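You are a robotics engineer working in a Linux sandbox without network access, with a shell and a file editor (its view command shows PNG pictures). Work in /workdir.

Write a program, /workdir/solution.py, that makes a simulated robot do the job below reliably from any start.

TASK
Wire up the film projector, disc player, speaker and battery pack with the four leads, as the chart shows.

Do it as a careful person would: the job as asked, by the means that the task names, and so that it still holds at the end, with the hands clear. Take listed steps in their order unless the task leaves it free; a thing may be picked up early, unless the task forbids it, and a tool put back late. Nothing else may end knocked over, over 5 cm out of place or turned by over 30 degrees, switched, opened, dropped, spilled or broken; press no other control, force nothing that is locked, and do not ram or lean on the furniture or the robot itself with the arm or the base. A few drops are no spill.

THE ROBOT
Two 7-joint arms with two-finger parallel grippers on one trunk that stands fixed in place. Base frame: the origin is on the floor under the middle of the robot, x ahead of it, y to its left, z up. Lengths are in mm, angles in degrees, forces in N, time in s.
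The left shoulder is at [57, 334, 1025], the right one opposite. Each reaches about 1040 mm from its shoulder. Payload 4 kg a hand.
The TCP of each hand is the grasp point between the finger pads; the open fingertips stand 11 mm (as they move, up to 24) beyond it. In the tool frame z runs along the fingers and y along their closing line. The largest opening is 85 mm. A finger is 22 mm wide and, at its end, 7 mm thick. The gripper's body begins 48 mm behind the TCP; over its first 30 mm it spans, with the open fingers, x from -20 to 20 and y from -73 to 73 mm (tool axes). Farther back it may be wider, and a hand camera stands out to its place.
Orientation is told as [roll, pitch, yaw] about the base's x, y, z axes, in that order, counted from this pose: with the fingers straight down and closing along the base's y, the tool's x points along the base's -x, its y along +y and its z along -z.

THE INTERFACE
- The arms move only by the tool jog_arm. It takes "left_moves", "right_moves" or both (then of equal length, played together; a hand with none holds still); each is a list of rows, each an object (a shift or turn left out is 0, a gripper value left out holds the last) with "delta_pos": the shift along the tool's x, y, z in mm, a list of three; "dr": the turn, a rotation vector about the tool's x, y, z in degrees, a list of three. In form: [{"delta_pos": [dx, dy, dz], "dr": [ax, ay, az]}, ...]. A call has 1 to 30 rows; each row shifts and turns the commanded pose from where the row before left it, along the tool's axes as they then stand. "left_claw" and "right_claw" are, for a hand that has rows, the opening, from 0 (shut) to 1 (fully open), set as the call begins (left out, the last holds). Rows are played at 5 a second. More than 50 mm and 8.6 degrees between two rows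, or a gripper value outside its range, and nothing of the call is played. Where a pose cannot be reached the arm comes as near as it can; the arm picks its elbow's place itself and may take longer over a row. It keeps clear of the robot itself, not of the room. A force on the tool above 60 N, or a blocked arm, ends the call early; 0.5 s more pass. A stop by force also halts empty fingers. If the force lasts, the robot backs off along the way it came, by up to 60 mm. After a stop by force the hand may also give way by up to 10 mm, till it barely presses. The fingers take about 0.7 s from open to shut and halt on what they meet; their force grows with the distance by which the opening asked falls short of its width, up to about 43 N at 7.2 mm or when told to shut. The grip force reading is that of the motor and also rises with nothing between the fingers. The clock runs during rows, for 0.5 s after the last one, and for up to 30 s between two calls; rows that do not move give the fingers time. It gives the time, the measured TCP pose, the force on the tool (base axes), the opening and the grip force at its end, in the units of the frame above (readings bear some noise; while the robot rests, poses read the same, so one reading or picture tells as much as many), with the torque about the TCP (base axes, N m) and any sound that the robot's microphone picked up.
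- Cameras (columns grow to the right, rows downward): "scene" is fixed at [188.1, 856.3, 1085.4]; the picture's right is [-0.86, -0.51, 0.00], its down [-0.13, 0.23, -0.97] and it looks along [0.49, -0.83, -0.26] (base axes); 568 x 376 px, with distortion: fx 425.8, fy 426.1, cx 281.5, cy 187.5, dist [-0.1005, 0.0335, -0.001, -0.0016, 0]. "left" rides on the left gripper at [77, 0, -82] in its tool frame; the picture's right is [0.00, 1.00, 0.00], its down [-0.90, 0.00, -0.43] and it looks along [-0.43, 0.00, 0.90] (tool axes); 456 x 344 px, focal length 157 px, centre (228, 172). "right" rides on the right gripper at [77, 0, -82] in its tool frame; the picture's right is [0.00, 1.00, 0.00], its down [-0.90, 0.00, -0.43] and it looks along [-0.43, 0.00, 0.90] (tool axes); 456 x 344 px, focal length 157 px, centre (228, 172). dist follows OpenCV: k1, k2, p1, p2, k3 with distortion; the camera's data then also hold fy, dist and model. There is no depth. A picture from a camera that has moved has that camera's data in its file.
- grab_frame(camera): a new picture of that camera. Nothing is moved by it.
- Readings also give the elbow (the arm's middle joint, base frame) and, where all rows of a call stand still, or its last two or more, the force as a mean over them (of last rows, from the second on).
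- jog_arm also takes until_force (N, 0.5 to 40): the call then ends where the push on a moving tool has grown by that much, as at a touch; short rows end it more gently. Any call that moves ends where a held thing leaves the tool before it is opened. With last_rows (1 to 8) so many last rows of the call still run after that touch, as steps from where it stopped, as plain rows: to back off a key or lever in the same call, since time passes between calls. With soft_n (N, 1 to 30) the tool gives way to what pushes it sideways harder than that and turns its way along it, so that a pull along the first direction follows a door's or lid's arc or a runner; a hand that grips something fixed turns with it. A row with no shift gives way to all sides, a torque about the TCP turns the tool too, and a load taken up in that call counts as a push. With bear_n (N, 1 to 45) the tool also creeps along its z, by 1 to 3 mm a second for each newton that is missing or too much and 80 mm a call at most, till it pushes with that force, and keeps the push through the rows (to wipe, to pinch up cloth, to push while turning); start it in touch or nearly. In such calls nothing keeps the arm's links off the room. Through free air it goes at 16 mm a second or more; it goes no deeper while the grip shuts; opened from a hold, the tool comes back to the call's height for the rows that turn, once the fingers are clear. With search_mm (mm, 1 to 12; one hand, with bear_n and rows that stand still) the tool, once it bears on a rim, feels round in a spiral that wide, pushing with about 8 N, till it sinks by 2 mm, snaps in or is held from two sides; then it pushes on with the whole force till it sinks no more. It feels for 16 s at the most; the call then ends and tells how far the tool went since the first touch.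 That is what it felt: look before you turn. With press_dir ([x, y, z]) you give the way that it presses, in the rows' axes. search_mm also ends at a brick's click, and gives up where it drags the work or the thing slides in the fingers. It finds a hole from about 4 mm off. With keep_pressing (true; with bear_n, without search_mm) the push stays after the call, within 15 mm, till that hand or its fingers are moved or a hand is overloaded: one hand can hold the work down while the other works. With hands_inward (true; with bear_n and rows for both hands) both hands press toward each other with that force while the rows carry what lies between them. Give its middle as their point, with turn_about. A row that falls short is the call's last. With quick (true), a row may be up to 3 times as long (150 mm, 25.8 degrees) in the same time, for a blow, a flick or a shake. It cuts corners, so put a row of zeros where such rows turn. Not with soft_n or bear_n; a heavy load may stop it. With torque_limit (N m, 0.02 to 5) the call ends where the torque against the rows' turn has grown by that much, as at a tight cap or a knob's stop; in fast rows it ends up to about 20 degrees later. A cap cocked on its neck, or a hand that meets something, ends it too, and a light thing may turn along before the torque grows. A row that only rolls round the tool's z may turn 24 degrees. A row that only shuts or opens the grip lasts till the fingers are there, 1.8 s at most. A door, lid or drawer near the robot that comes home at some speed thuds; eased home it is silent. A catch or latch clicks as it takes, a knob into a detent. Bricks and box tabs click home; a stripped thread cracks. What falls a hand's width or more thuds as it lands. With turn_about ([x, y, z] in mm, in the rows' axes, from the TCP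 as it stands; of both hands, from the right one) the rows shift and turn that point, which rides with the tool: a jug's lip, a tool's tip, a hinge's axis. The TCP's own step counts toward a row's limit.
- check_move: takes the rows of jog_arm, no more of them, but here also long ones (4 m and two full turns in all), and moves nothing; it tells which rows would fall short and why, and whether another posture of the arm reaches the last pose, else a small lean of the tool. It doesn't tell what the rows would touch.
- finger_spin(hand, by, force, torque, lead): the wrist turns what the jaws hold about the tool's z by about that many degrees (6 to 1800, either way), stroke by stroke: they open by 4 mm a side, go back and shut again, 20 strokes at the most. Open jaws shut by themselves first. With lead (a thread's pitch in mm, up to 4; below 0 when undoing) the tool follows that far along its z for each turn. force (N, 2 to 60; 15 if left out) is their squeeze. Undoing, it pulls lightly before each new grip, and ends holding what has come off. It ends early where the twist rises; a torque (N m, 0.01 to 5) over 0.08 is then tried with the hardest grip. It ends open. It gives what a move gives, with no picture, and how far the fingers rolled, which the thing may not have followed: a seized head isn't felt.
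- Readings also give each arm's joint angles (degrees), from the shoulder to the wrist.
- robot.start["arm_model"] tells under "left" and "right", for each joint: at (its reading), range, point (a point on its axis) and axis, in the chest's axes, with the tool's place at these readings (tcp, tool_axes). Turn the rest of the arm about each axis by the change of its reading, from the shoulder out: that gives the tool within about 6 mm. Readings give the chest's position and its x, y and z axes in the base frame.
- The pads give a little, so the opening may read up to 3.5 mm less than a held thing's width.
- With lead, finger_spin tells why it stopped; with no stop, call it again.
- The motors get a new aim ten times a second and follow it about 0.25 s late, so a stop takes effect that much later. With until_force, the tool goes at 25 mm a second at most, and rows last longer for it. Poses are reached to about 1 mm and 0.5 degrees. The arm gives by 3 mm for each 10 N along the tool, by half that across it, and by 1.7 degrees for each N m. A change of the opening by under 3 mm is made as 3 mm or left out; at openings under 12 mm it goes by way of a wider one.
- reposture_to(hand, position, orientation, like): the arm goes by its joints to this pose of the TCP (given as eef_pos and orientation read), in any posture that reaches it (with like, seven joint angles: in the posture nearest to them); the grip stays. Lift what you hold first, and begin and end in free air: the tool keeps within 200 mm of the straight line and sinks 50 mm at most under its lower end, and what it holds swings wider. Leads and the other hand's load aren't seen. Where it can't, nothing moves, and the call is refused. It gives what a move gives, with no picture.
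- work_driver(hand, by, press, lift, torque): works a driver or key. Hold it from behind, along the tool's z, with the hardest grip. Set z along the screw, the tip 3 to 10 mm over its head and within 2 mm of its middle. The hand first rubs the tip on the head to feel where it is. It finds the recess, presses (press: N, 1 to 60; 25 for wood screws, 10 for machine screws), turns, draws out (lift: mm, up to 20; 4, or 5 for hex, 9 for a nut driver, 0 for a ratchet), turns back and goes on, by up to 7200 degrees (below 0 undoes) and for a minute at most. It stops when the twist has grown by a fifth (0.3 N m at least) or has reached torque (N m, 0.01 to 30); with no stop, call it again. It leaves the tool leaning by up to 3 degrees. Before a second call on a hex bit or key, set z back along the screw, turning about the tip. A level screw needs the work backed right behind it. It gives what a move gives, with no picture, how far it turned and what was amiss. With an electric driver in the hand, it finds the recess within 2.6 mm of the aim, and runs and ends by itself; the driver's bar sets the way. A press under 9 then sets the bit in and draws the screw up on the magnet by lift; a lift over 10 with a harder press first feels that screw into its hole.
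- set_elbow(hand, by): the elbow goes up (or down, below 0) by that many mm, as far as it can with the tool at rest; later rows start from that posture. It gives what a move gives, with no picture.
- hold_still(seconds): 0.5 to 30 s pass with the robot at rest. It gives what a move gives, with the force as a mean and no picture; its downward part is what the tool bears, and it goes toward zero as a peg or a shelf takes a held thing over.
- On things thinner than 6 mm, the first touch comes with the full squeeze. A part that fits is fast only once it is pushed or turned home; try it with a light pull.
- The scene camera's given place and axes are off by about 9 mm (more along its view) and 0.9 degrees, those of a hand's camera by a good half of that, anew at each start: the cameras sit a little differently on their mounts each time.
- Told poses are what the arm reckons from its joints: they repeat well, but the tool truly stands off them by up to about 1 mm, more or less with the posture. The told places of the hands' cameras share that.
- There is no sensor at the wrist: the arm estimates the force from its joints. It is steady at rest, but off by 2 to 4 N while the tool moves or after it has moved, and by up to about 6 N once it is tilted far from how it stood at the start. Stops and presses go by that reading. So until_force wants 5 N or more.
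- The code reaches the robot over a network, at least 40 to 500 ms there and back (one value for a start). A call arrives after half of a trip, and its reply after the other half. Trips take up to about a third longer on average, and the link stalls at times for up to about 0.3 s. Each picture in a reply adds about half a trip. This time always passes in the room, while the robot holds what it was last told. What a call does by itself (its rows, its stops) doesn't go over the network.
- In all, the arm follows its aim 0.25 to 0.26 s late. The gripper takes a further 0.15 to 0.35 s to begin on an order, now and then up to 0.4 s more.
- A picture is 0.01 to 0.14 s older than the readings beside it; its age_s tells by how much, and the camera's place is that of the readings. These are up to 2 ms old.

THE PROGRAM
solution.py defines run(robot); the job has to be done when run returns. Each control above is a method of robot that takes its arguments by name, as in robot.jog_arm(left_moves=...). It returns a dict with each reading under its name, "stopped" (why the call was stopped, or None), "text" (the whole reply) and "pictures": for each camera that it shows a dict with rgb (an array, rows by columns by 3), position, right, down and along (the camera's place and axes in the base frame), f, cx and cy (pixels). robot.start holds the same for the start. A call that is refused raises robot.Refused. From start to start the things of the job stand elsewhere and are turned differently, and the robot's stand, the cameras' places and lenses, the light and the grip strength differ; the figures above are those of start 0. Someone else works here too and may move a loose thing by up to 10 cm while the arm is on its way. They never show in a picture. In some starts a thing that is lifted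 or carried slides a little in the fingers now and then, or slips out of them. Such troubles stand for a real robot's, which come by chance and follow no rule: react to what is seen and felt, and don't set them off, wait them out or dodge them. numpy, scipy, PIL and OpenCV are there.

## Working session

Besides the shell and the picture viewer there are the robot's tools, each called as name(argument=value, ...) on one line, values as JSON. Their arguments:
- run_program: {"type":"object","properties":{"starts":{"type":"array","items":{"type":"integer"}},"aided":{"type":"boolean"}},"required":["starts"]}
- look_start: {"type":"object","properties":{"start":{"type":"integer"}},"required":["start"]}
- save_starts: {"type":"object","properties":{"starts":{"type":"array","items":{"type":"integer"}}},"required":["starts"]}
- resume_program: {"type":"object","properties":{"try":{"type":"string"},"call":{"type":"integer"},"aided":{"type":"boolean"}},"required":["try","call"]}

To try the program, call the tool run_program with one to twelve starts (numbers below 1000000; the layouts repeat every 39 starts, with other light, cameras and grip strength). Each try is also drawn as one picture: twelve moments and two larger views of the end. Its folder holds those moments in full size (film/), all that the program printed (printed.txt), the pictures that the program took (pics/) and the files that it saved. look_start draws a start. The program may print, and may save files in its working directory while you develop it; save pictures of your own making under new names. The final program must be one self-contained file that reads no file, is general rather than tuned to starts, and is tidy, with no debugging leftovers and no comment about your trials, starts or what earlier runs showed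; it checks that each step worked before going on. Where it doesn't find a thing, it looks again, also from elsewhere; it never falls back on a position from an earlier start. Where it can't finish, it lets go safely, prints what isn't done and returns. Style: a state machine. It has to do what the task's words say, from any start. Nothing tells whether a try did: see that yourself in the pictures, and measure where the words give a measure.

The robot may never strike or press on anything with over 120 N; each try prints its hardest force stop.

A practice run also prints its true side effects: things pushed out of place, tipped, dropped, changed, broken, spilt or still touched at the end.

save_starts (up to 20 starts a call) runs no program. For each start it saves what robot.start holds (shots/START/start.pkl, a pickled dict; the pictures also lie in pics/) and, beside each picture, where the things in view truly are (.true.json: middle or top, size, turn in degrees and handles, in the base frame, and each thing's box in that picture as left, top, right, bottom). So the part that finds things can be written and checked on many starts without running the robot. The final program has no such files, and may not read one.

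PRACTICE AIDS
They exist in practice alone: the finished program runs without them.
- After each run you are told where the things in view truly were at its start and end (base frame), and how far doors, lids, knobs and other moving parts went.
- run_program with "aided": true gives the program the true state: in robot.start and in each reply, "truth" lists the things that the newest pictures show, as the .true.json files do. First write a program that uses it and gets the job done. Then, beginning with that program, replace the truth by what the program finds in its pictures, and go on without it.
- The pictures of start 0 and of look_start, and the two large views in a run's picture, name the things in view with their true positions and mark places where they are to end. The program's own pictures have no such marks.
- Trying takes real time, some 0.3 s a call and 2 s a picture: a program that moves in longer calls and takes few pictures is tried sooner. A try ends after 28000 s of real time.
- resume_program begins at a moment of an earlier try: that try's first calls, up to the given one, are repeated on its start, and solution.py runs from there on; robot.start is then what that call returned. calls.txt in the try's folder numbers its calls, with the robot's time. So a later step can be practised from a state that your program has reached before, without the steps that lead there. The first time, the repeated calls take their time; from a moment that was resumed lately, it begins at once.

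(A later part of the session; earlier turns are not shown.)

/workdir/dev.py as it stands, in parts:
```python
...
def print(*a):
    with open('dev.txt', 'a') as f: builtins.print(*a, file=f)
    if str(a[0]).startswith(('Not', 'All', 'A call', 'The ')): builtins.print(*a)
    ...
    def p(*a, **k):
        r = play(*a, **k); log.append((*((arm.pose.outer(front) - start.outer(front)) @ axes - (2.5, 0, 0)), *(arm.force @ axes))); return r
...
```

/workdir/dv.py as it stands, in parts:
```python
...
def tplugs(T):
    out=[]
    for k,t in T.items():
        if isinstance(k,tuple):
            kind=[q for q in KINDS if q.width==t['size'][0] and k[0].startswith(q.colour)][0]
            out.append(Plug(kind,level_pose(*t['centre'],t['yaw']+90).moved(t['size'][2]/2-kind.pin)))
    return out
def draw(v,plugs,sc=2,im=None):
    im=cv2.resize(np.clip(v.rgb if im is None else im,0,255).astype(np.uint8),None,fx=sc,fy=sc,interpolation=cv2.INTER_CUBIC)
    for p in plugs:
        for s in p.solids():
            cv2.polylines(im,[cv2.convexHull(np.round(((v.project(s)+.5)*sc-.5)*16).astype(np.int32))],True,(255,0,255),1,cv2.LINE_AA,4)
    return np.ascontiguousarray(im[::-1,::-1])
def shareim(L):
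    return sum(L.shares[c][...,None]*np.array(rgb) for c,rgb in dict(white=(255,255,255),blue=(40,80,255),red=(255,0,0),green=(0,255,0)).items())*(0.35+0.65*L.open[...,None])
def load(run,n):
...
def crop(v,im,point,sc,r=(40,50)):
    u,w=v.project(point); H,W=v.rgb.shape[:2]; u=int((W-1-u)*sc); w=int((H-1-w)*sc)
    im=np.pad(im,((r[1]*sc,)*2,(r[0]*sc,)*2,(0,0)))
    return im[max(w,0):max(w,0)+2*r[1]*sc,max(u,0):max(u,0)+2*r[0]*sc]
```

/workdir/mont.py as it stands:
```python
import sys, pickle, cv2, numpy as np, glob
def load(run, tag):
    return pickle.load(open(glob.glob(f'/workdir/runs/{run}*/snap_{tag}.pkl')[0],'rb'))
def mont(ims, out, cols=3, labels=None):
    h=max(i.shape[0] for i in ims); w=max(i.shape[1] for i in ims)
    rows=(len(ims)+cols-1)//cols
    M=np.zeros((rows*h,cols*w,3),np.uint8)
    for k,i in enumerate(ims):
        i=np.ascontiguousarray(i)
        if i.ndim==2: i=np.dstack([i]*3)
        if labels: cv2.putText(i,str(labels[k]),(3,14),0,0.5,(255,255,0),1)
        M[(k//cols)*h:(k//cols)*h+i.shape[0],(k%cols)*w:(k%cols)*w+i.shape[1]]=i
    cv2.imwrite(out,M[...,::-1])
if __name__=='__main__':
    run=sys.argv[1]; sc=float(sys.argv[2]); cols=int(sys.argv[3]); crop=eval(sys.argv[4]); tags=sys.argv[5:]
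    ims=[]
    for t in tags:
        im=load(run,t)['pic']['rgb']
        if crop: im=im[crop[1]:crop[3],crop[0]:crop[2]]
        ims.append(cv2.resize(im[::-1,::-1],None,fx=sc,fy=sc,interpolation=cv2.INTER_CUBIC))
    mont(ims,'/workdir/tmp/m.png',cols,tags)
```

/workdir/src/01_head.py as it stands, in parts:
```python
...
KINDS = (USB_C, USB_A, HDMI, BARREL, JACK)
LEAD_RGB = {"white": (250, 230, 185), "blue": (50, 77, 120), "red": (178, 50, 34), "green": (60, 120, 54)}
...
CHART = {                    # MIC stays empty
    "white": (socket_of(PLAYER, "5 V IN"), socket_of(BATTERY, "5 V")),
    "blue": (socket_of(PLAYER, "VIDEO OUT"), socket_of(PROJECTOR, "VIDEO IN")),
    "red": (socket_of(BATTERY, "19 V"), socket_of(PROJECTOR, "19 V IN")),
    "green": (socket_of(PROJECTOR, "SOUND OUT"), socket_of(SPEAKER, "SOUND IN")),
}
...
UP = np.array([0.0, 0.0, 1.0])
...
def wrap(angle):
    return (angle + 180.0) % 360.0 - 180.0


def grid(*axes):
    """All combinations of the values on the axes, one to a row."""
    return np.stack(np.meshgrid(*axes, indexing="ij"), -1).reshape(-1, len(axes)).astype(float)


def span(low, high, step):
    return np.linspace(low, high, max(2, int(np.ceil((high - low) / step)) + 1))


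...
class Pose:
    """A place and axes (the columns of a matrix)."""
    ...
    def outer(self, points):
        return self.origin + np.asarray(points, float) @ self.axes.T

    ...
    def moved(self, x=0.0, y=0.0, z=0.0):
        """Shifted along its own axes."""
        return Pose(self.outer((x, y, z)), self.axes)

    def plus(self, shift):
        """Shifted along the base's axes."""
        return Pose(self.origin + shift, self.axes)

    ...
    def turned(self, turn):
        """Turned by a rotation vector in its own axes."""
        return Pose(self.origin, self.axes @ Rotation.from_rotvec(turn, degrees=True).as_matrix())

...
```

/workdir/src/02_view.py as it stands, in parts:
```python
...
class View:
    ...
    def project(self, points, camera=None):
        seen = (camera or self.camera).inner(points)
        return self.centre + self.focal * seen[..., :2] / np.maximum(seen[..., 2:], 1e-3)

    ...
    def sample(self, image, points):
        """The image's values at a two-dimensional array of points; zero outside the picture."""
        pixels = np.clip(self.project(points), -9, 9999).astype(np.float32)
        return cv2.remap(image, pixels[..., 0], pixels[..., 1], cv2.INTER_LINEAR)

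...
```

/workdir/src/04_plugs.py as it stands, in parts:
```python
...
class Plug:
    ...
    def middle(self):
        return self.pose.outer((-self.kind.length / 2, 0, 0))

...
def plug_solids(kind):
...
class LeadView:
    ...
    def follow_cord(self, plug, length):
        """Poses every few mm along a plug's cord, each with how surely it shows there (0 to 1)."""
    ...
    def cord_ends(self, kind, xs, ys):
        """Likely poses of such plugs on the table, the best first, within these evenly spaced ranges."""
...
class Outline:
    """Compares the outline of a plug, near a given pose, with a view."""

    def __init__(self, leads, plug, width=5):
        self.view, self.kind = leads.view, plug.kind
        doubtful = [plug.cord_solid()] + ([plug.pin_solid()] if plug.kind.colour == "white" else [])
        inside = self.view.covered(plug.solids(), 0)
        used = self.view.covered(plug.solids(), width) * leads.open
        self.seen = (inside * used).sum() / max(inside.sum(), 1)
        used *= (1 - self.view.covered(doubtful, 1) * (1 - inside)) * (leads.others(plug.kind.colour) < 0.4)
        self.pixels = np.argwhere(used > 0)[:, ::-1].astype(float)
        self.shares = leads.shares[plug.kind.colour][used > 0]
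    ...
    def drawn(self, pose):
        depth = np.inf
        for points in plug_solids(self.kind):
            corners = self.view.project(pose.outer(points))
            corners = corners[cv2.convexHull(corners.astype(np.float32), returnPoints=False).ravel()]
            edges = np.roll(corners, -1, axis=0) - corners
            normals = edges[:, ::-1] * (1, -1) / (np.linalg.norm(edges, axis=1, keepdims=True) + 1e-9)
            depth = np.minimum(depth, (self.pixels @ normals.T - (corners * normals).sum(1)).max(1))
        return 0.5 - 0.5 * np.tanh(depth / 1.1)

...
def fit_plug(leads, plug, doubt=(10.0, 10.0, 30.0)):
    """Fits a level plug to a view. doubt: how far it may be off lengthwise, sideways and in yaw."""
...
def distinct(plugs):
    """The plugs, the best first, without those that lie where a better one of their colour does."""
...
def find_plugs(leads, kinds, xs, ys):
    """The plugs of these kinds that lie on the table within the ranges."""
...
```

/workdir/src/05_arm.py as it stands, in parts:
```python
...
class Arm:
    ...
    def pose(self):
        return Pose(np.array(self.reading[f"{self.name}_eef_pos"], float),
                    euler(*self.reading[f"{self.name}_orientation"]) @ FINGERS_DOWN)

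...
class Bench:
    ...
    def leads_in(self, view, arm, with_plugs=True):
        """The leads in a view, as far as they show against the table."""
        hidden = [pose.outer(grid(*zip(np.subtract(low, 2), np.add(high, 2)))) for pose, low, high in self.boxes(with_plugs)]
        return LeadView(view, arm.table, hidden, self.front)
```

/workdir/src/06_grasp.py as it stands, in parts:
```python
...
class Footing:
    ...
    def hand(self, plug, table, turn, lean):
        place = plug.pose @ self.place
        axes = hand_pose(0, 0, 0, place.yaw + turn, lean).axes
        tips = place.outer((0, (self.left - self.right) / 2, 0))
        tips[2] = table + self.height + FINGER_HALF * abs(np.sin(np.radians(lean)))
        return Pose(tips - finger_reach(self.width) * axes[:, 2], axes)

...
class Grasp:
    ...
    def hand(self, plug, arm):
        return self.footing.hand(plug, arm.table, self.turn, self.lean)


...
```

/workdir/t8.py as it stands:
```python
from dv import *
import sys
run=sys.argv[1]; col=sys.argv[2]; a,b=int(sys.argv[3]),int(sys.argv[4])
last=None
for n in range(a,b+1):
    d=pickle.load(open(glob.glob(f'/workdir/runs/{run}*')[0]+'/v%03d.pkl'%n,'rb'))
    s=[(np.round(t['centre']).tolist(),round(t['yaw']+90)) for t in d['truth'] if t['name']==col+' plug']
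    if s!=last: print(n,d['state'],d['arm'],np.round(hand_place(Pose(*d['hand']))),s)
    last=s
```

View /workdir/tmp/m.png

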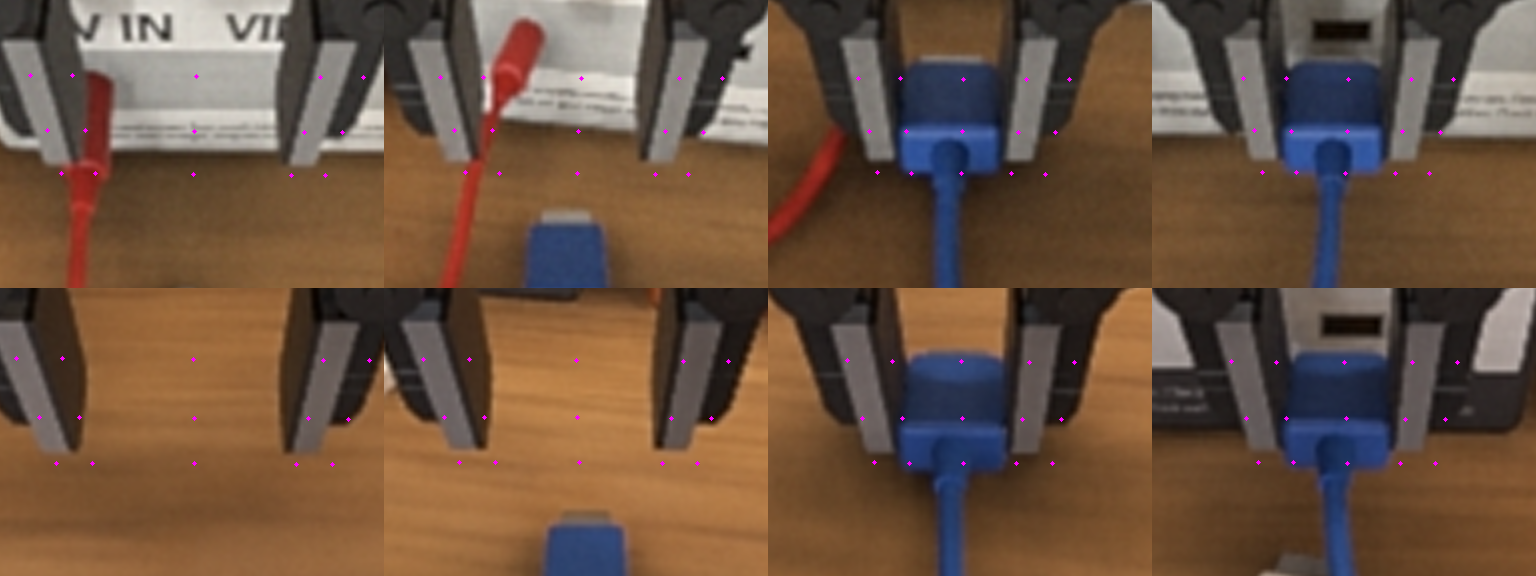

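```bash
cd /workdir && for s in 12 32 35 38 16; do grep "#seated" runs/013_start$s/dev.txt | awk '!seen[$2$3$4$5$6$7]++' | sed 's/ of the//; s/array//; s/dyaw.*//' | cut -c11-120; echo; done; python3 - <<'E'
import pickle,numpy as np
np.set_printoptions(precision=1,suppress=True)
for s in (0,5,17):
    d=pickle.load(open(f'/workdir/shots/{s}/start.pkl','rb')); m=d['arm_model']['left']
    if s==0: print(m.keys() if isinstance(m,dict) else type(m)); print(str(m)[:1300])
    print(d['chest position'])
E
```

```text
SOUND IN speaker v80 (([-4.8, -0.2,  0. ]), 0.84, 'true-est [ 5.2 -0.3  0.1] 
SOUND IN speaker v81 (([-10.4,  -0.2,   0. ]), 0.87, 'true-est [ 3.7 -0.2  0.1] 
SOUND OUT film projector v82 (([-1.6, -0.8,  0. ]), 0.9, 'true-est [ 1.  -0.4  0.1] 
VIDEO IN film projector v83 (([-2.8, -0.6,  0. ]), 0.92, 'true-est [2.6 0.3 0.1] 
19 V IN film projector v84 (([-2.2, -0.1,  0. ]), 0.87, 'true-est [ 1.5 -1.2 -1. ] 
19 V battery pack v85 (([-1.2,  0.1,  0. ]), 0.85, 'true-est [ 1.7 -1.1 -1. ] 
5 V battery pack v86 (([-0.9,  0.2,  0. ]), 0.8, 'true-est [ 0.7 -1.2 -1. ] 
VIDEO OUT disc player v87 (([-1.2,  0.9,  0. ]), 0.91, 'true-est [ 0.2 -0.6 -1. ] 
5 V IN disc player v88 (([-3.2,  1. ,  0. ]), 0.86, 'true-est [ 2.1 -0.6 -2. ] 

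SOUND IN speaker v99 (([-9. ,  0.4,  0. ]), 0.87, 'true-est [ 2.2  1.1 -0.6] 
SOUND IN speaker v100 (([-7.8, -0. ,  0. ]), 0.85, 'true-est [ 1.3  1.5 -0.6] 
SOUND OUT film projector v101 (([-0.7,  0.7,  0. ]), 0.9, 'true-est [ 0.3  0.3 -0.6] 
VIDEO IN film projector v102 (([-0.1,  0.2,  0. ]), 0.92, 'true-est [-0.9  0.7 -0.6] 
19 V IN film projector v103 (([-1.2,  0.3,  0. ]), 0.87, 'true-est [-0.4  0.6 -0.6] 
19 V battery pack v104 (([-0.5, -1.2,  0. ]), 0.83, 'true-est [ 3.6  0.9 -1.3] 
5 V battery pack v105 (([ 0.6, -0.7,  0. ]), 0.82, 'true-est [ 0.8  0.2 -1.3] 
VIDEO OUT disc player v106 (([-1.4,  0.6,  0. ]), 0.89, 'true-est [ 1.1 -0.2 -1.3] 
5 V IN disc player v107 (([-2.6, -0.8,  0. ]), 0.85, 'true-est [ 1.1  1.2 -1.3] 

SOUND IN speaker v89 (([-3.6, -0.4,  0. ]), 0.81, 'true-est [ 3.5  1.8 -2.6] 
SOUND IN speaker v90 (([-9.4, -0.5,  0. ]), 0.83, 'true-est [ 2.   1.9 -2.6] 
SOUND OUT film projector v91 (([-0.9, -0. ,  0. ]), 0.89, 'true-est [-0.5  1.2 -2.6] 
VIDEO IN film projector v92 (([-1.2, -0.2,  0. ]), 0.9, 'true-est [ 0.4  1.4 -2.6] 
19 V IN film projector v93 (([-2.3,  0.2,  0. ]), 0.9, 'true-est [ 1.1  0.9 -2.6] 
19 V battery pack v94 (([-1.8, -0.8,  0. ]), 0.86, 'true-est [ 0.5  0.4 -2.3] 
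5 V battery pack v95 (([-2.4, -0.9,  0. ]), 0.85, 'true-est [ 0.9  0.3 -1.3] 
VIDEO OUT disc player v96 (([-0.9, -0.4,  0. ]), 0.91, 'true-est [ 0.5  0.1 -1.3] 
5 V IN disc player v97 (([-3.3, -0.1,  0. ]), 0.85, 'true-est [ 2.7 -0.4 -0.3] 

SOUND IN speaker v83 (([-4.8, -0.3,  0. ]), 0.84, 'true-est [ 4.  -1.1 -0.8] 
SOUND IN speaker v84 (([-10.6,  -0.9,   0. ]), 0.87, 'true-est [ 3.  -1.5 -0.8] 
SOUND OUT film projector v85 (([-1.5, -0.7,  0. ]), 0.91, 'true-est [ 2.1 -1.  -0.8] 
VIDEO IN film projector v86 (([-0.3, -0.2,  0. ]), 0.92, 'true-est [ 0.5 -1.5 -1.8] 
19 V IN film projector v87 (([-0.8, -0.6,  0. ]), 0.89, 'true-est [ 0.5 -1.  -1.8] 
19 V battery pack v88 (([-2.6,  1. ,  0. ]), 0.85, 'true-est [ 1.6 -1.1 -0.8] 
5 V battery pack v89 (([-3. , -0.2,  0. ]), 0.9, 'true-est [1.3 0.1 0.3] 
VIDEO OUT disc player v90 (([-2. ,  0.5,  0. ]), 0.89, 'true-est [1.2 0.1 0.3] 
5 V IN disc player v91 (([-3.5,  0.3,  0. ]), 0.86, 'true-est [2.2 0.3 0.3] 

SOUND IN speaker v87 (([-5.6, -0.1,  0. ]), 0.83, 'true-est [ 3.4 -2.2 -1.3] 
SOUND IN speaker v88 (([-11.6,  -0.4,   0. ]), 0.84, 'true-est [ 2.6 -1.9 -1.3] 
SOUND OUT film projector v89 (([-0.5, -1.2,  0. ]), 0.86, 'true-est [ 1.5 -1.6 -1.3] 
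VIDEO IN film projector v90 (([-1.5, -0.5,  0. ]), 0.92, 'true-est [-0.5 -1.5 -1.3] 
19 V IN film projector v91 (([-3.8, -1.6,  0. ]), 0.88, 'true-est [-0.9 -0.9 -2.3] 
SOUND IN speaker v92 (([-10.3,  -0. ,   0. ]), 0.84, 'true-est [ 1.3 -2.3 -1.3] 
SOUND IN speaker v95 (([-10.8,  -0.1,   0. ]), 0.84, 'true-est [ 1.8 -2.3 -1.3] 
19 V battery pack v99 (([-0.4,  0.6,  0. ]), 0.86, 'true-est [-0.2 -0.6 -2.3] 
5 V battery pack v100 (([-3.5, -0.3,  0. ]), 0.83, 'true-est [3.  0.1 0.3] 
SOUND IN speaker v101 (([-10.8,  -0.1,   0. ]), 0.82, 'true-est [ 1.8 -2.2 -1.3] 
VIDEO OUT disc player v113 (([-1.4,  0.4,  0. ]), 0.9, 'true-est [ 2.  -0.2  0.3] 
5 V IN disc player v114 (([-3. , -0.4,  0. ]), 0.83, 'true-est [2.5 0.6 0.3] 

dict_keys(['at', 'range', 'point', 'axis', 'slides', 'tcp', 'tool_axes'])
{'at': [-35.89, 25.81, -66.51, 83.86, 23.64, 85.58, 149.75], 'range': [[-175.0, 175.0], [-126.0, 126.0], [-175.0, 175.0], [2.0, 145.0], [-175.0, 175.0], [-117.0, 117.0], [-175.0, 175.0]], 'point': [[60.0, 330.0, -128.4], [56.9, 334.4, 0.0], [127.3, 393.2, 189.4], [198.8, 441.8, 381.3], [375.5, 331.9, 368.0], [466.7, 278.6, 359.9], [466.7, 278.4, 192.4]], 'axis': [[0.0, 0.0, -1.0], [-0.5862, 0.8102, 0.0], [0.3527, 0.2552, 0.9002], [0.4352, 0.8069, -0.3993], [0.8613, -0.5023, -0.0764], [0.5038, 0.8638, 0.0006], [0.0009, 0.0001, -1.0]], 'slides': [False, False, False, False, False, False, False], 'tcp': [466.8, 278.4, 50.4], 'tool_axes': [[-1.0, 0.0001, -0.0009], [0.0001, 1.0, 0.0001], [0.0009, 0.0001, -1.0]]}
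[0.1, -0.1, 1024.7]
[0.0, -0.1, 1024.8]
[0.1, 0.1, 1024.7]
```

```bash
cd /workdir && grep -n -m2 -B3 -A1 "seemed" runs/013_start1/dev.txt | cut -c1-150; grep -n -m3 -B3 -A1 "seemed" runs/013_start4/dev.txt | cut -c1-150;  grep -n -m1 -B3 -A1 "no room" runs/013_start4/dev.txt | cut -c1-150; grep -n -m1 -B3 -A1 "seemed" runs/013_start28/dev.txt | cut -c1-150
```

```text
72-  #push -> RELEASE v79 t=356 left
73-5 V IN of the disc player: plugged in
74-  #search white [('USB-A', array([584.2, 254.7]), -10, 0.73)]
75:5 V of the battery pack: the plug isn't where it seemed to be
76-  #approach -> CHOOSE v81 t=363 left
--
87-  #seated 5 V IN of the disc player v107 (array([-2.1, -0.1,  0. ]), 0.87, 'true-est [ 1.8  1.6 -0.5] dyaw 0 dpitch 1')
88-  #inspect -> CHOOSE v107 t=461 
89-  #search white [('USB-A', array([585.6, 254.7]), -9, 0.72)]
90:5 V of the battery pack: the plug isn't where it seemed to be
91-  #approach -> CHOOSE v109 t=468 left
125-  #push -> RELEASE v102 t=481 left
126-5 V of the battery pack: plugged in
127-  #search white [('USB-C', array([624.8, 313.8]), 20, 0.77)]
128:5 V IN of the disc player: the plug isn't where it seemed to be
129-  #approach -> CHOOSE v104 t=488 left
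130-  #search white [('USB-C', array([595.6, 168.7]), -24, 0.63)]
131:5 V IN of the disc player: the plug isn't where it seemed to be
132-  #approach -> CHOOSE v109 t=502 left
133-  #search white [('USB-C', array([680.9, 158.1]), 10, 0.64)]
134:5 V IN of the disc player: the plug isn't where it seemed to be
135-  #approach -> CHOOSE v111 t=506 left
211-5 V IN of the disc player: the plug isn't where it seemed to be
212-  #approach -> CHOOSE v268 t=1062 left
213-  #search white [('USB-C', array([ 731.1, -276. ]), 85, 0.79)]
214:5 V IN of the disc player: there is no room for the fingers at the plug
215-  #approach -> CHOOSE v280 t=1098 right
646-  #lay_down -> CHOOSE v416 t=1887 left
647-  #search white [('USB-A', array([715.9, 262.2]), -33, 0.67)]
648-  #plan left PLUG_IN [-14.5   0. ] 0.8 6 6 [696.6 267.4 769.6 -28.   20. ]
649:5 V of the battery pack: the plug isn't where it seemed to be
650-  #grip -> CHOOSE v419 t=1894 left
```

```bash
cd /workdir && cat > t15.py <<'E'
from dv import *
import sys
# run:n:colour ...  zoom on the true loose plug nearest the hand
ims=[]
for a in sys.argv[1:]:
    run,n,col=a.split(':'); d=load(run,int(n)); v=d['v']; L=d['bench'].leads_in(v,d['A'])
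    tp=sorted([p for p in tplugs(d['T']) if p.kind.colour==col and p.middle[2]<768],key=lambda p:np.linalg.norm(p.middle-v.hand.origin))
    c=tp[0].middle if tp else v.hand.origin*(1,1,0)+(-30,0,745); x,y,_=c
    ps=find_plugs(L,{s.kind for s in CHART[col]},x+np.arange(-70,71,2.),y+np.arange(-70,71,2.))
    print(a,d['state'],[(p.kind.name,np.round(p.middle[:2]).tolist(),round(p.pose.yaw),round(float(p.score),2)) for p in ps],'true',[(p.kind.name,np.round(p.middle).tolist(),round(p.pose.yaw)) for p in tp], [[round(float(fit_plug(L,Plug(k,p.pose)).score),2) for k in {s.kind:0 for s in CHART[col]}] for p in tp])
    ims+=[crop(v,draw(v,ps,3),c,3,(60,48)),crop(v,draw(v,[],3,shareim(L)),c,3,(60,48))]
mont(ims,'tmp/m.png',4)
E
python3 t15.py 013_start1:80:white 013_start1:81:white 013_start4:103:white 013_start4:104:white 013_start28:418:white 013_start28:419:white
```

```text
013_start1:80:white inspect [] true [] []
013_start1:81:white inspect [] true [] []
013_start4:103:white choose [('USB-A', [629.0, 315.0], 20, 0.82)] true [('USB-C', [630.0, 314.0, 744.0], 19)] [[0.76, 0.82]]
013_start4:104:white approach [('USB-A', [628.0, 315.0], 19, 0.82)] true [('USB-C', [630.0, 314.0, 744.0], 19)] [[0.8, 0.82]]
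013_start28:418:white approach [('USB-A', [705.0, 263.0], -28, 0.64)] true [('USB-A', [700.0, 260.0, 757.0], -16)] [[0.59, 0.61]]
013_start28:419:white grip [('USB-A', [719.0, 254.0], 4, 0.73)] true [('USB-A', [700.0, 260.0, 757.0], -16)] [[0.66, 0.75]]
```

View /workdir/tmp/m.png

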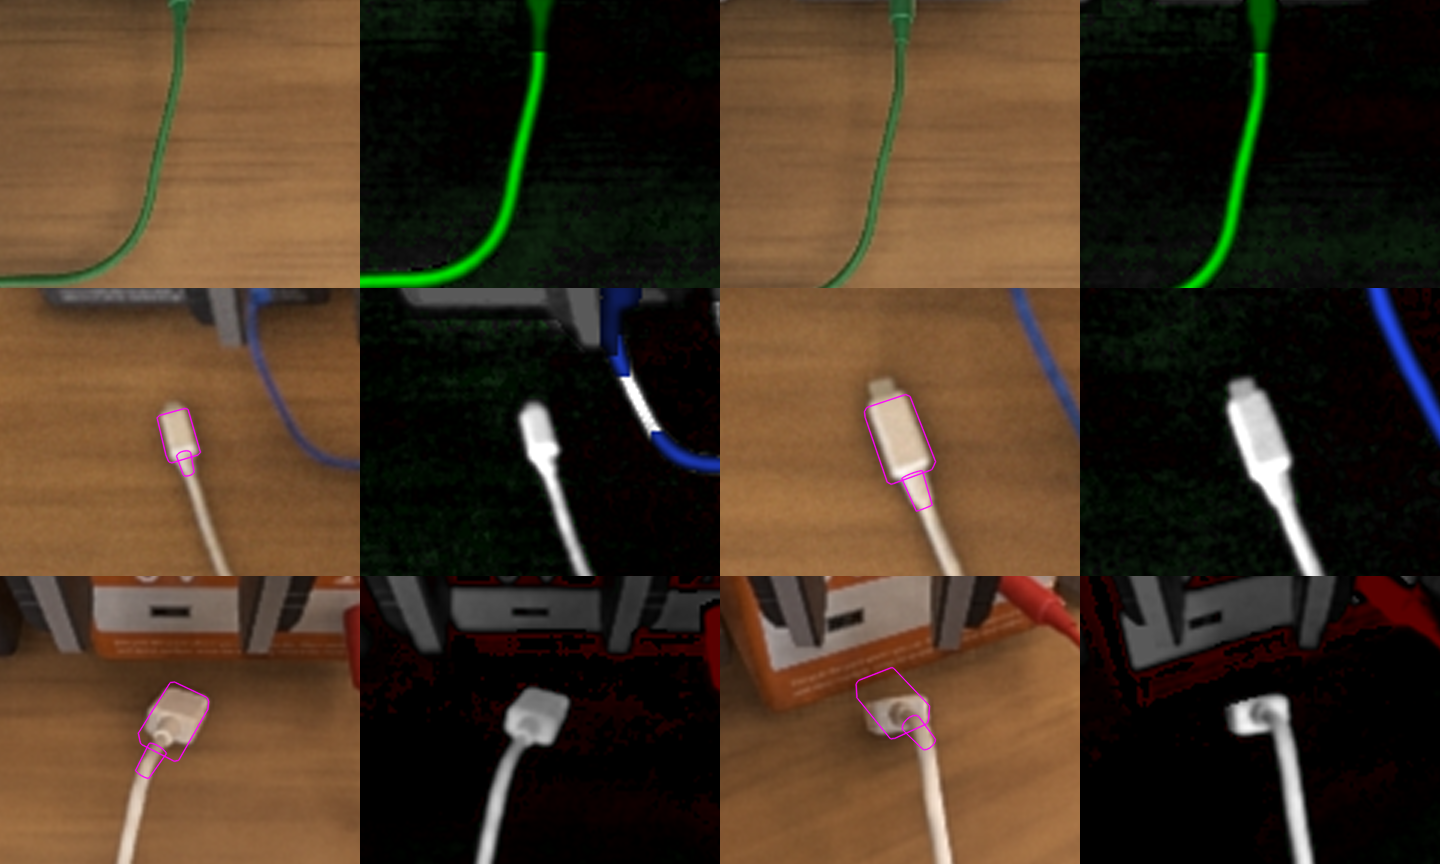

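```bash
cd /workdir && sed -i "s#glob.glob(f'/workdir/runs/{run}\*')\[0\]#f'/workdir/runs/{run}'#" dv.py t8.py && nproc && cat > mkset.py <<'E'
# picks views with loose plugs for offline tests
from dv import *
import sys,os
out=[]
for run in sys.argv[1:]:
  for f in sorted(glob.glob(f'runs/{run}_start*')):
    seen=set()
    for p in sorted(glob.glob(f+'/v*.pkl')):
        d=pickle.load(open(p,'rb'))
        if d['state'] not in ('choose','approach') or d['mount'] is None: continue
        key=(d['arm'],tuple(np.round(d['hand'][0]/15)),tuple(sorted(tuple(np.round(np.array(t['centre'])/8)) for t in d['truth'] if 'plug' in t['name'])))
        if key in seen or len(seen)>45: continue
        seen.add(key); out.append((f.split('/')[1],int(p[-7:-4]),d['state']))
pickle.dump(out,open('tmp/set.pkl','wb')); print(len(out))
E
python3 mkset.py 012 013; cat > t16.py <<'E'
from dv import *
from multiprocessing import Pool
cv2.setNumThreads(1)
def depth_of(o,pose):
    depth=np.inf
    for points in plug_solids(o.kind):
        corners=o.view.project(pose.outer(points)); corners=corners[cv2.convexHull(corners.astype(np.float32),returnPoints=False).ravel()]
        edges=np.roll(corners,-1,axis=0)-corners
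        normals=edges[:,::-1]*(1,-1)/(np.linalg.norm(edges,axis=1,keepdims=True)+1e-9)
        depth=np.minimum(depth,(o.pixels@normals.T-(corners*normals).sum(1)).max(1))
    return depth
def one(a):
    d=load(a[0],a[1]); v=d['v']; L=d['bench'].leads_in(v,d['A']); out=[]
    for p in tplugs(d['T']):
        if p.middle[2]>748 or np.linalg.norm((p.middle-v.hand.origin)[:2])>(90 if a[2]=='approach' else 200): continue
        p=fit_plug(L,replace(p,pose=p.pose.plus((d['table']-740)*UP)))
        if p.score<0.55: continue
        o=Outline(L,p,4)
        if o.seen<0.95: continue
        r=least_squares(lambda c:0.5-0.5*np.tanh((depth_of(o,p.pose.moved(*c[:2]).turned((0,0,c[2])))-c[3])/c[4])-o.shares,[0,0,0,0,1.1],loss='soft_l1',f_scale=0.4,xtol=1e-3).x
        out.append((a[0],d['arm'],a[2],p.kind.colour,r[3],r[4],p.score))
    return out
if __name__=='__main__':
    R=sum(Pool().map(one,pickle.load(open('tmp/set.pkl','rb'))),[])
    for col in LEAD_RGB:
        for st in ('choose','approach'):
            x=np.array([r[4:] for r in R if r[3]==col and r[2]==st]); print(col,st,len(x),'bleed',np.percentile(x[:,0],(2,20,50,80,98)),'soft',np.percentile(x[:,1],(10,50,90)),'score',np.percentile(x[:,2],(2,20,50)))
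E
time python3 t16.py
```

```text
2
391
white choose 113 bleed [-0.14  0.12  0.37  0.51  0.81] soft [0.71 0.87 1.08] score [0.68 0.82 0.85]
white approach 46 bleed [-0.04  0.24  0.53  0.71  1.03] soft [0.75 0.95 1.23] score [0.76 0.84 0.86]
blue choose 119 bleed [-0.01  0.13  0.25  0.44  0.59] soft [1.28 1.38 1.5 ] score [0.84 0.86 0.89]
blue approach 47 bleed [0.18 0.42 0.52 0.65 0.91] soft [1.3  1.45 1.61] score [0.85 0.89 0.9 ]
red choose 56 bleed [0.25 0.35 0.53 0.78 1.19] soft [0.96 1.25 1.92] score [0.57 0.66 0.75]
red approach 34 bleed [0.37 0.46 0.62 0.81 1.14] soft [1.02 1.41 1.82] score [0.68 0.8  0.83]
green choose 61 bleed [0.22 0.29 0.45 0.59 0.73] soft [1.03 1.17 1.28] score [0.73 0.77 0.81]
green approach 35 bleed [0.22 0.33 0.44 0.54 0.71] soft [1.12 1.31 1.49] score [0.77 0.83 0.86]
real	0m16.419s
user	0m26.275s
sys	0m5.193s
```

```bash
cd /workdir && python3 - <<'E'
p='src/04_plugs.py'; s=open(p).read()
s=s.replace('''    """Compares the outline of a plug, near a given pose, with a view."""
''','''    """Compares the outline of a plug, near a given pose, with a view."""
    BLEED, BLUR = 0.45, 1.2      # pixels by which a colour spreads beyond its edge, and over which it fades
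''')
s=s.replace("return 0.5 - 0.5 * np.tanh(depth / 1.1)","return 0.5 - 0.5 * np.tanh((depth - self.BLEED) / self.BLUR)")
open(p,'w').write(s)
E
cat > t17.py <<'E'
from dv import *
from multiprocessing import Pool
cv2.setNumThreads(1)
def one(a):
    d=load(a[0],a[1]); v=d['v']; b=d['bench']; L=b.leads_in(v,d['A']); out=[]; x,y,_=v.hand.origin; T=tplugs(d['T'])
    xs,ys=(b.front+np.arange(-340,70,2.),y+np.arange(-270,271,2.)) if a[2]=='choose' else (x-25+np.arange(-70,71,2.),y+np.arange(-70,71,2.))
    for col in CHART:
        kinds={s.kind for s in CHART[col] if s not in b.filled}
        if not kinds: continue
        fits=[fit_plug(L,Plug(k,pose)) for k in kinds for pose in L.cord_ends(k,xs,ys)]
        fits=distinct([f for f in fits if f.score>0.45])
        tp=[t for t in T if t.kind.colour==col and t.middle[2]<765]; got=set()
        for f in fits:
            m=[i for i,t in enumerate(tp) if np.linalg.norm((t.middle-f.middle)[:2])<9 and (abs(wrap(t.pose.yaw-f.pose.yaw))<25 or t.kind.is_round and abs(t.pose.yaw)>70)]
            got|=set(m)
            cord=np.mean([s for _,s in L.follow_cord(f,20)])
            pin=v.sample(L.shares['white']*L.open,f.pose.outer(grid(span(3,f.kind.pin+2,1),(-2,-1,0,1,2),(0,)))[None]).max()
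            out.append(dict(a=a,col=col,true=bool(m),kindok=bool(m) and tp[m[0]].kind is f.kind,score=f.score,cord=cord,pin=pin,plug=(f.kind.name,f.pose.origin,f.pose.axes),seen=Outline(L,f).seen))
        for i,t in enumerate(tp):
            if i not in got and xs[8]<t.middle[0]<xs[-8] and ys[8]<t.middle[1]<ys[-8] and Outline(L,t).seen>0.8:
                out.append(dict(a=a,col=col,true=True,kindok=True,score=0,cord=0,pin=0,plug=(t.kind.name,t.pose.origin,t.pose.axes),seen=1))
    return out
if __name__=='__main__':
    R=sum(Pool().map(one,pickle.load(open('tmp/set.pkl','rb'))),[]); pickle.dump(R,open('tmp/det.pkl','wb'))
E
cat > t18.py <<'E'
import pickle,numpy as np
np.set_printoptions(precision=2,suppress=True,linewidth=160)
R=pickle.load(open('tmp/det.pkl','rb'))
for col in ('white','blue','red','green'):
  for st in ('choose','approach'):
    S=[r for r in R if r['col']==col and r['a'][2]==st]; f=lambda r:r['score']*(0.6+0.4*r['cord'])
    t=[r for r in S if r['true']]; n=[r for r in S if not r['true']]
    print(col,st,'true',len(t),'missed',sum(r['score']==0 for r in t),'wrongkind',sum(not r['kindok'] for r in t),np.percentile([f(r) for r in t if r['score']],(1,5,20,50)),'pin',np.percentile([r['pin'] for r in t if r['score']],(2,10,50)),'| false',len(n),np.sort([f(r) for r in n])[::-1][:8],'n>.65',sum(f(r)>.65 for r in n))
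E
time python3 t17.py; python3 t18.py
```

```text
white choose true 180 missed 10 wrongkind 16 [0.68 0.73 0.83 0.86] pin [0.03 0.55 0.74] | false 75 [0.78 0.69 0.69 0.63 0.63 0.63 0.63 0.62] n>.65 3
white approach true 51 missed 2 wrongkind 0 [0.77 0.79 0.85 0.89] pin [0.02 0.22 0.58] | false 15 [0.59 0.57 0.57 0.56 0.55 0.54 0.54 0.52] n>.65 0
blue choose true 152 missed 0 wrongkind 0 [0.82 0.86 0.88 0.89] pin [0.   0.09 0.43] | false 0 [] n>.65 0
blue approach true 49 missed 0 wrongkind 0 [0.91 0.92 0.92 0.93] pin [0.4  0.44 0.7 ] | false 0 [] n>.65 0
red choose true 74 missed 5 wrongkind 0 [0.63 0.66 0.75 0.86] pin [0.   0.02 0.44] | false 66 [0.8  0.74 0.74 0.63 0.63 0.62 0.61 0.61] n>.65 3
red approach true 34 missed 0 wrongkind 0 [0.72 0.77 0.86 0.89] pin [0.17 0.5  0.79] | false 13 [0.82 0.65 0.62 0.57 0.56 0.55 0.53 0.53] n>.65 2
green choose true 86 missed 0 wrongkind 0 [0.79 0.83 0.85 0.87] pin [0.   0.09 0.36] | false 25 [0.75 0.73 0.69 0.62 0.6  0.59 0.57 0.57] n>.65 3
green approach true 35 missed 0 wrongkind 0 [0.86 0.86 0.89 0.91] pin [0.32 0.37 0.63] | false 10 [0.79 0.76 0.54 0.54 0.54 0.5  0.5  0.48] n>.65 2
real	2m34.468s
user	4m49.359s
sys	0m2.436s
```

```bash
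cd /workdir && cat > t19.py <<'E'
from dv import *
import sys
R=pickle.load(open('tmp/det.pkl','rb')); f=lambda r:r['score']*(0.6+0.4*r['cord'])
S=[r for r in R if eval(sys.argv[1])]; ims=[]; last=set()
for r in S:
    key=(r['a'][0],r['col'],tuple(np.round(r['plug'][1][:2]/25)))
    if key in last or len(ims)>=int(sys.argv[2]): continue
    last.add(key)
    d=load(*r['a'][:2]); v=d['v']; L=d['bench'].leads_in(v,d['A']); p=Plug([k for k in KINDS if k.name==r['plug'][0]][0],Pose(*r['plug'][1:]))
    im=np.hstack([crop(v,draw(v,[p],2),p.middle,2,(40,40)),crop(v,draw(v,[],2,shareim(L)),p.middle,2,(40,40))]).copy()
    cv2.putText(im,'%s %d %s %s %.2f c%.1f p%.1f'%(r['a'][0].replace('start',''),r['a'][1],'T' if r['true'] else 'F',r['plug'][0][-3:],f(r),r['cord'],r['pin']),(2,12),0,0.42,(255,255,0),1); ims.append(im)
mont(ims,'tmp/m.png',5); print(len(S))
E
python3 t19.py "(not r['true'] and f(r)>0.62) or (r['true'] and (f(r)<0.66 or not r['kindok']))" 35
```

```text
61
```

View /workdir/tmp/m.png

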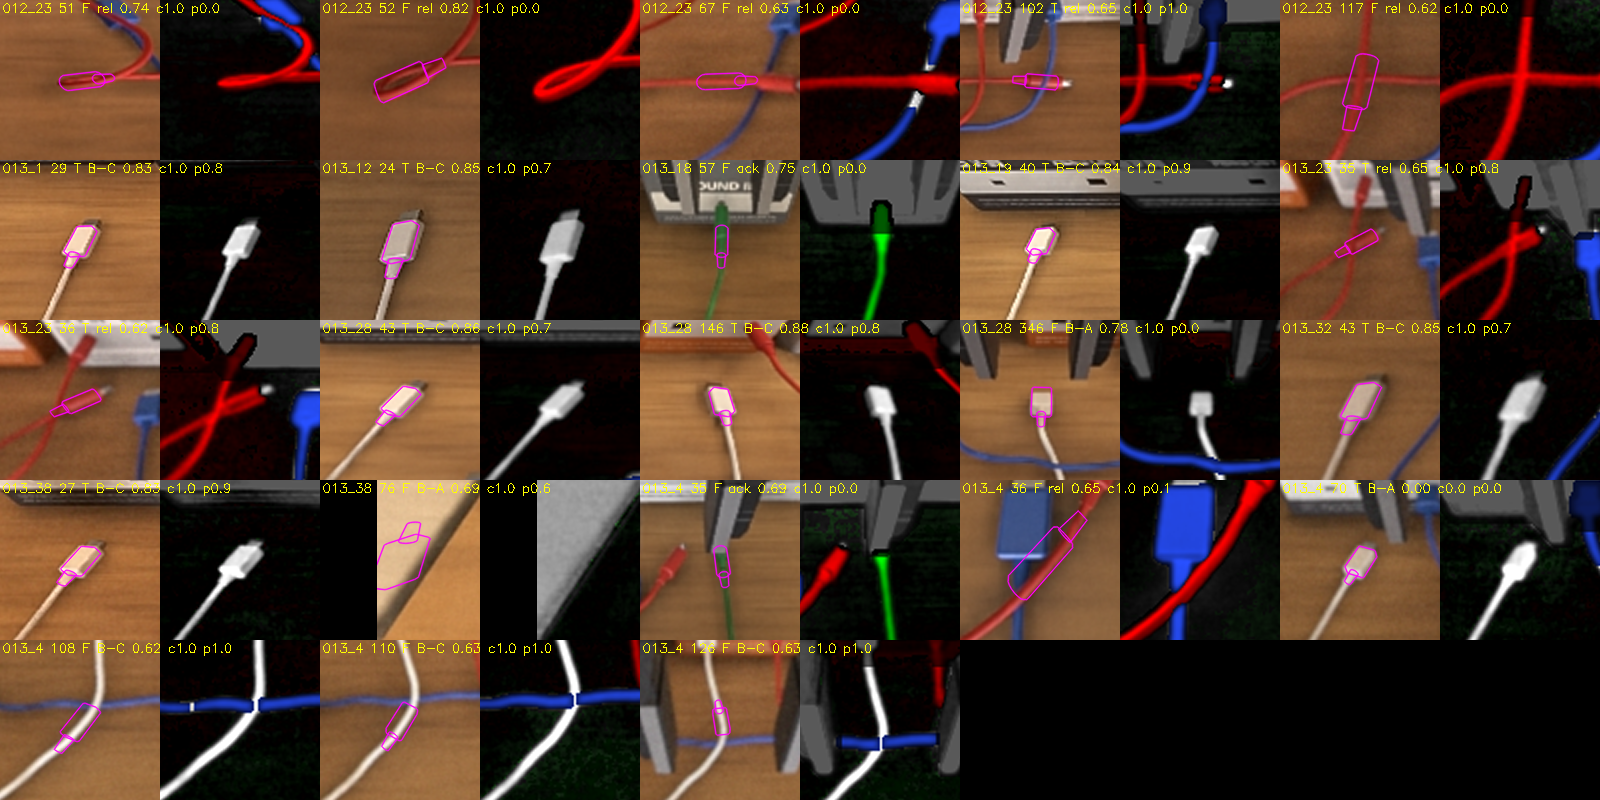

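```bash
cd /workdir && cat > t20.py <<'E'
from dv import *
R=pickle.load(open('tmp/det.pkl','rb'))
for r in R:
    if r['score']==0:
        d=load(*r['a'][:2]); v=d['v']; b=d['bench']; L=b.leads_in(v,d['A']); p=Plug([k for k in KINDS if k.name==r['plug'][0]][0],Pose(*r['plug'][1:]))
        x,y,_=p.middle
        print(r['a'],p.kind.name,np.round(p.middle),round(p.pose.yaw),'fit',round(fit_plug(L,p).score,2),[(np.round(q.origin[:2]-p.pose.origin[:2]).tolist(),round(q.yaw)) for q in L.cord_ends(p.kind,x+np.arange(-70,71,2.),y+np.arange(-70,71,2.))])
E
python3 t20.py; python3 t15.py 013_start1:80:white 013_start1:81:white
```

```text
('012_start23', 119, 'choose') barrel [603. -56. 746.] -98 fit 0.64 [([-16.0, 79.0], 180)]
('012_start23', 125, 'choose') barrel [603. -56. 746.] -98 fit 0.68 [([27.0, 77.0], 0), ([-30.0, 79.0], 180), ([41.0, 77.0], 0)]
('012_start23', 131, 'choose') barrel [603. -56. 746.] -98 fit 0.66 []
('012_start23', 135, 'choose') barrel [603. -56. 746.] -98 fit 0.66 [([-16.0, 79.0], 180), ([25.0, 79.0], 0)]
('012_start23', 147, 'choose') barrel [603. -56. 746.] -98 fit 0.64 [([4.0, 73.0], 90)]
('013_start1', 71, 'choose') USB-A [584. 253. 745.] 1 fit 0.67 []
('013_start1', 72, 'choose') USB-A [584. 253. 745.] 1 fit 0.65 []
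('013_start1', 81, 'approach') USB-A [586. 256. 745.] -9 fit 0.72 []
('013_start1', 82, 'choose') USB-A [586. 256. 745.] -9 fit 0.66 []
('013_start1', 88, 'choose') USB-A [586. 256. 745.] -9 fit 0.62 []
('013_start1', 91, 'choose') USB-A [586. 256. 745.] -9 fit 0.63 []
('013_start1', 97, 'choose') USB-A [586. 256. 745.] -9 fit 0.67 [([8.0, -3.0], -15)]
('013_start1', 173, 'choose') USB-A [586. 256. 745.] -9 fit 0.62 []
('013_start1', 269, 'choose') USB-A [586. 256. 745.] -9 fit 0.67 [([6.0, -5.0], -15)]
('013_start28', 346, 'choose') USB-A [654. 279. 752.] 0 fit 0.77 [([6.0, 2.0], 0)]
('013_start4', 70, 'choose') USB-A [668. 337. 745.] -20 fit 0.87 [([4.0, 1.0], -15), ([-35.0, 4.0], 180), ([18.0, -3.0], -15), ([-41.0, 24.0], 135), ([-73.0, 24.0], 165)]
('013_start4', 71, 'approach') USB-A [668. 337. 745.] -20 fit 0.87 [([10.0, -1.0], -15), ([-33.0, 4.0], 180), ([-39.0, 24.0], 135)]
013_start1:80:white choose [('USB-C', [585.0, 255.0], -8, 0.76)] true [('USB-A', [586.0, 256.0, 745.0], -9)] [[0.76, 0.69]]
013_start1:81:white approach [] true [('USB-A', [586.0, 256.0, 745.0], -9)] [[0.67, 0.72]]
```

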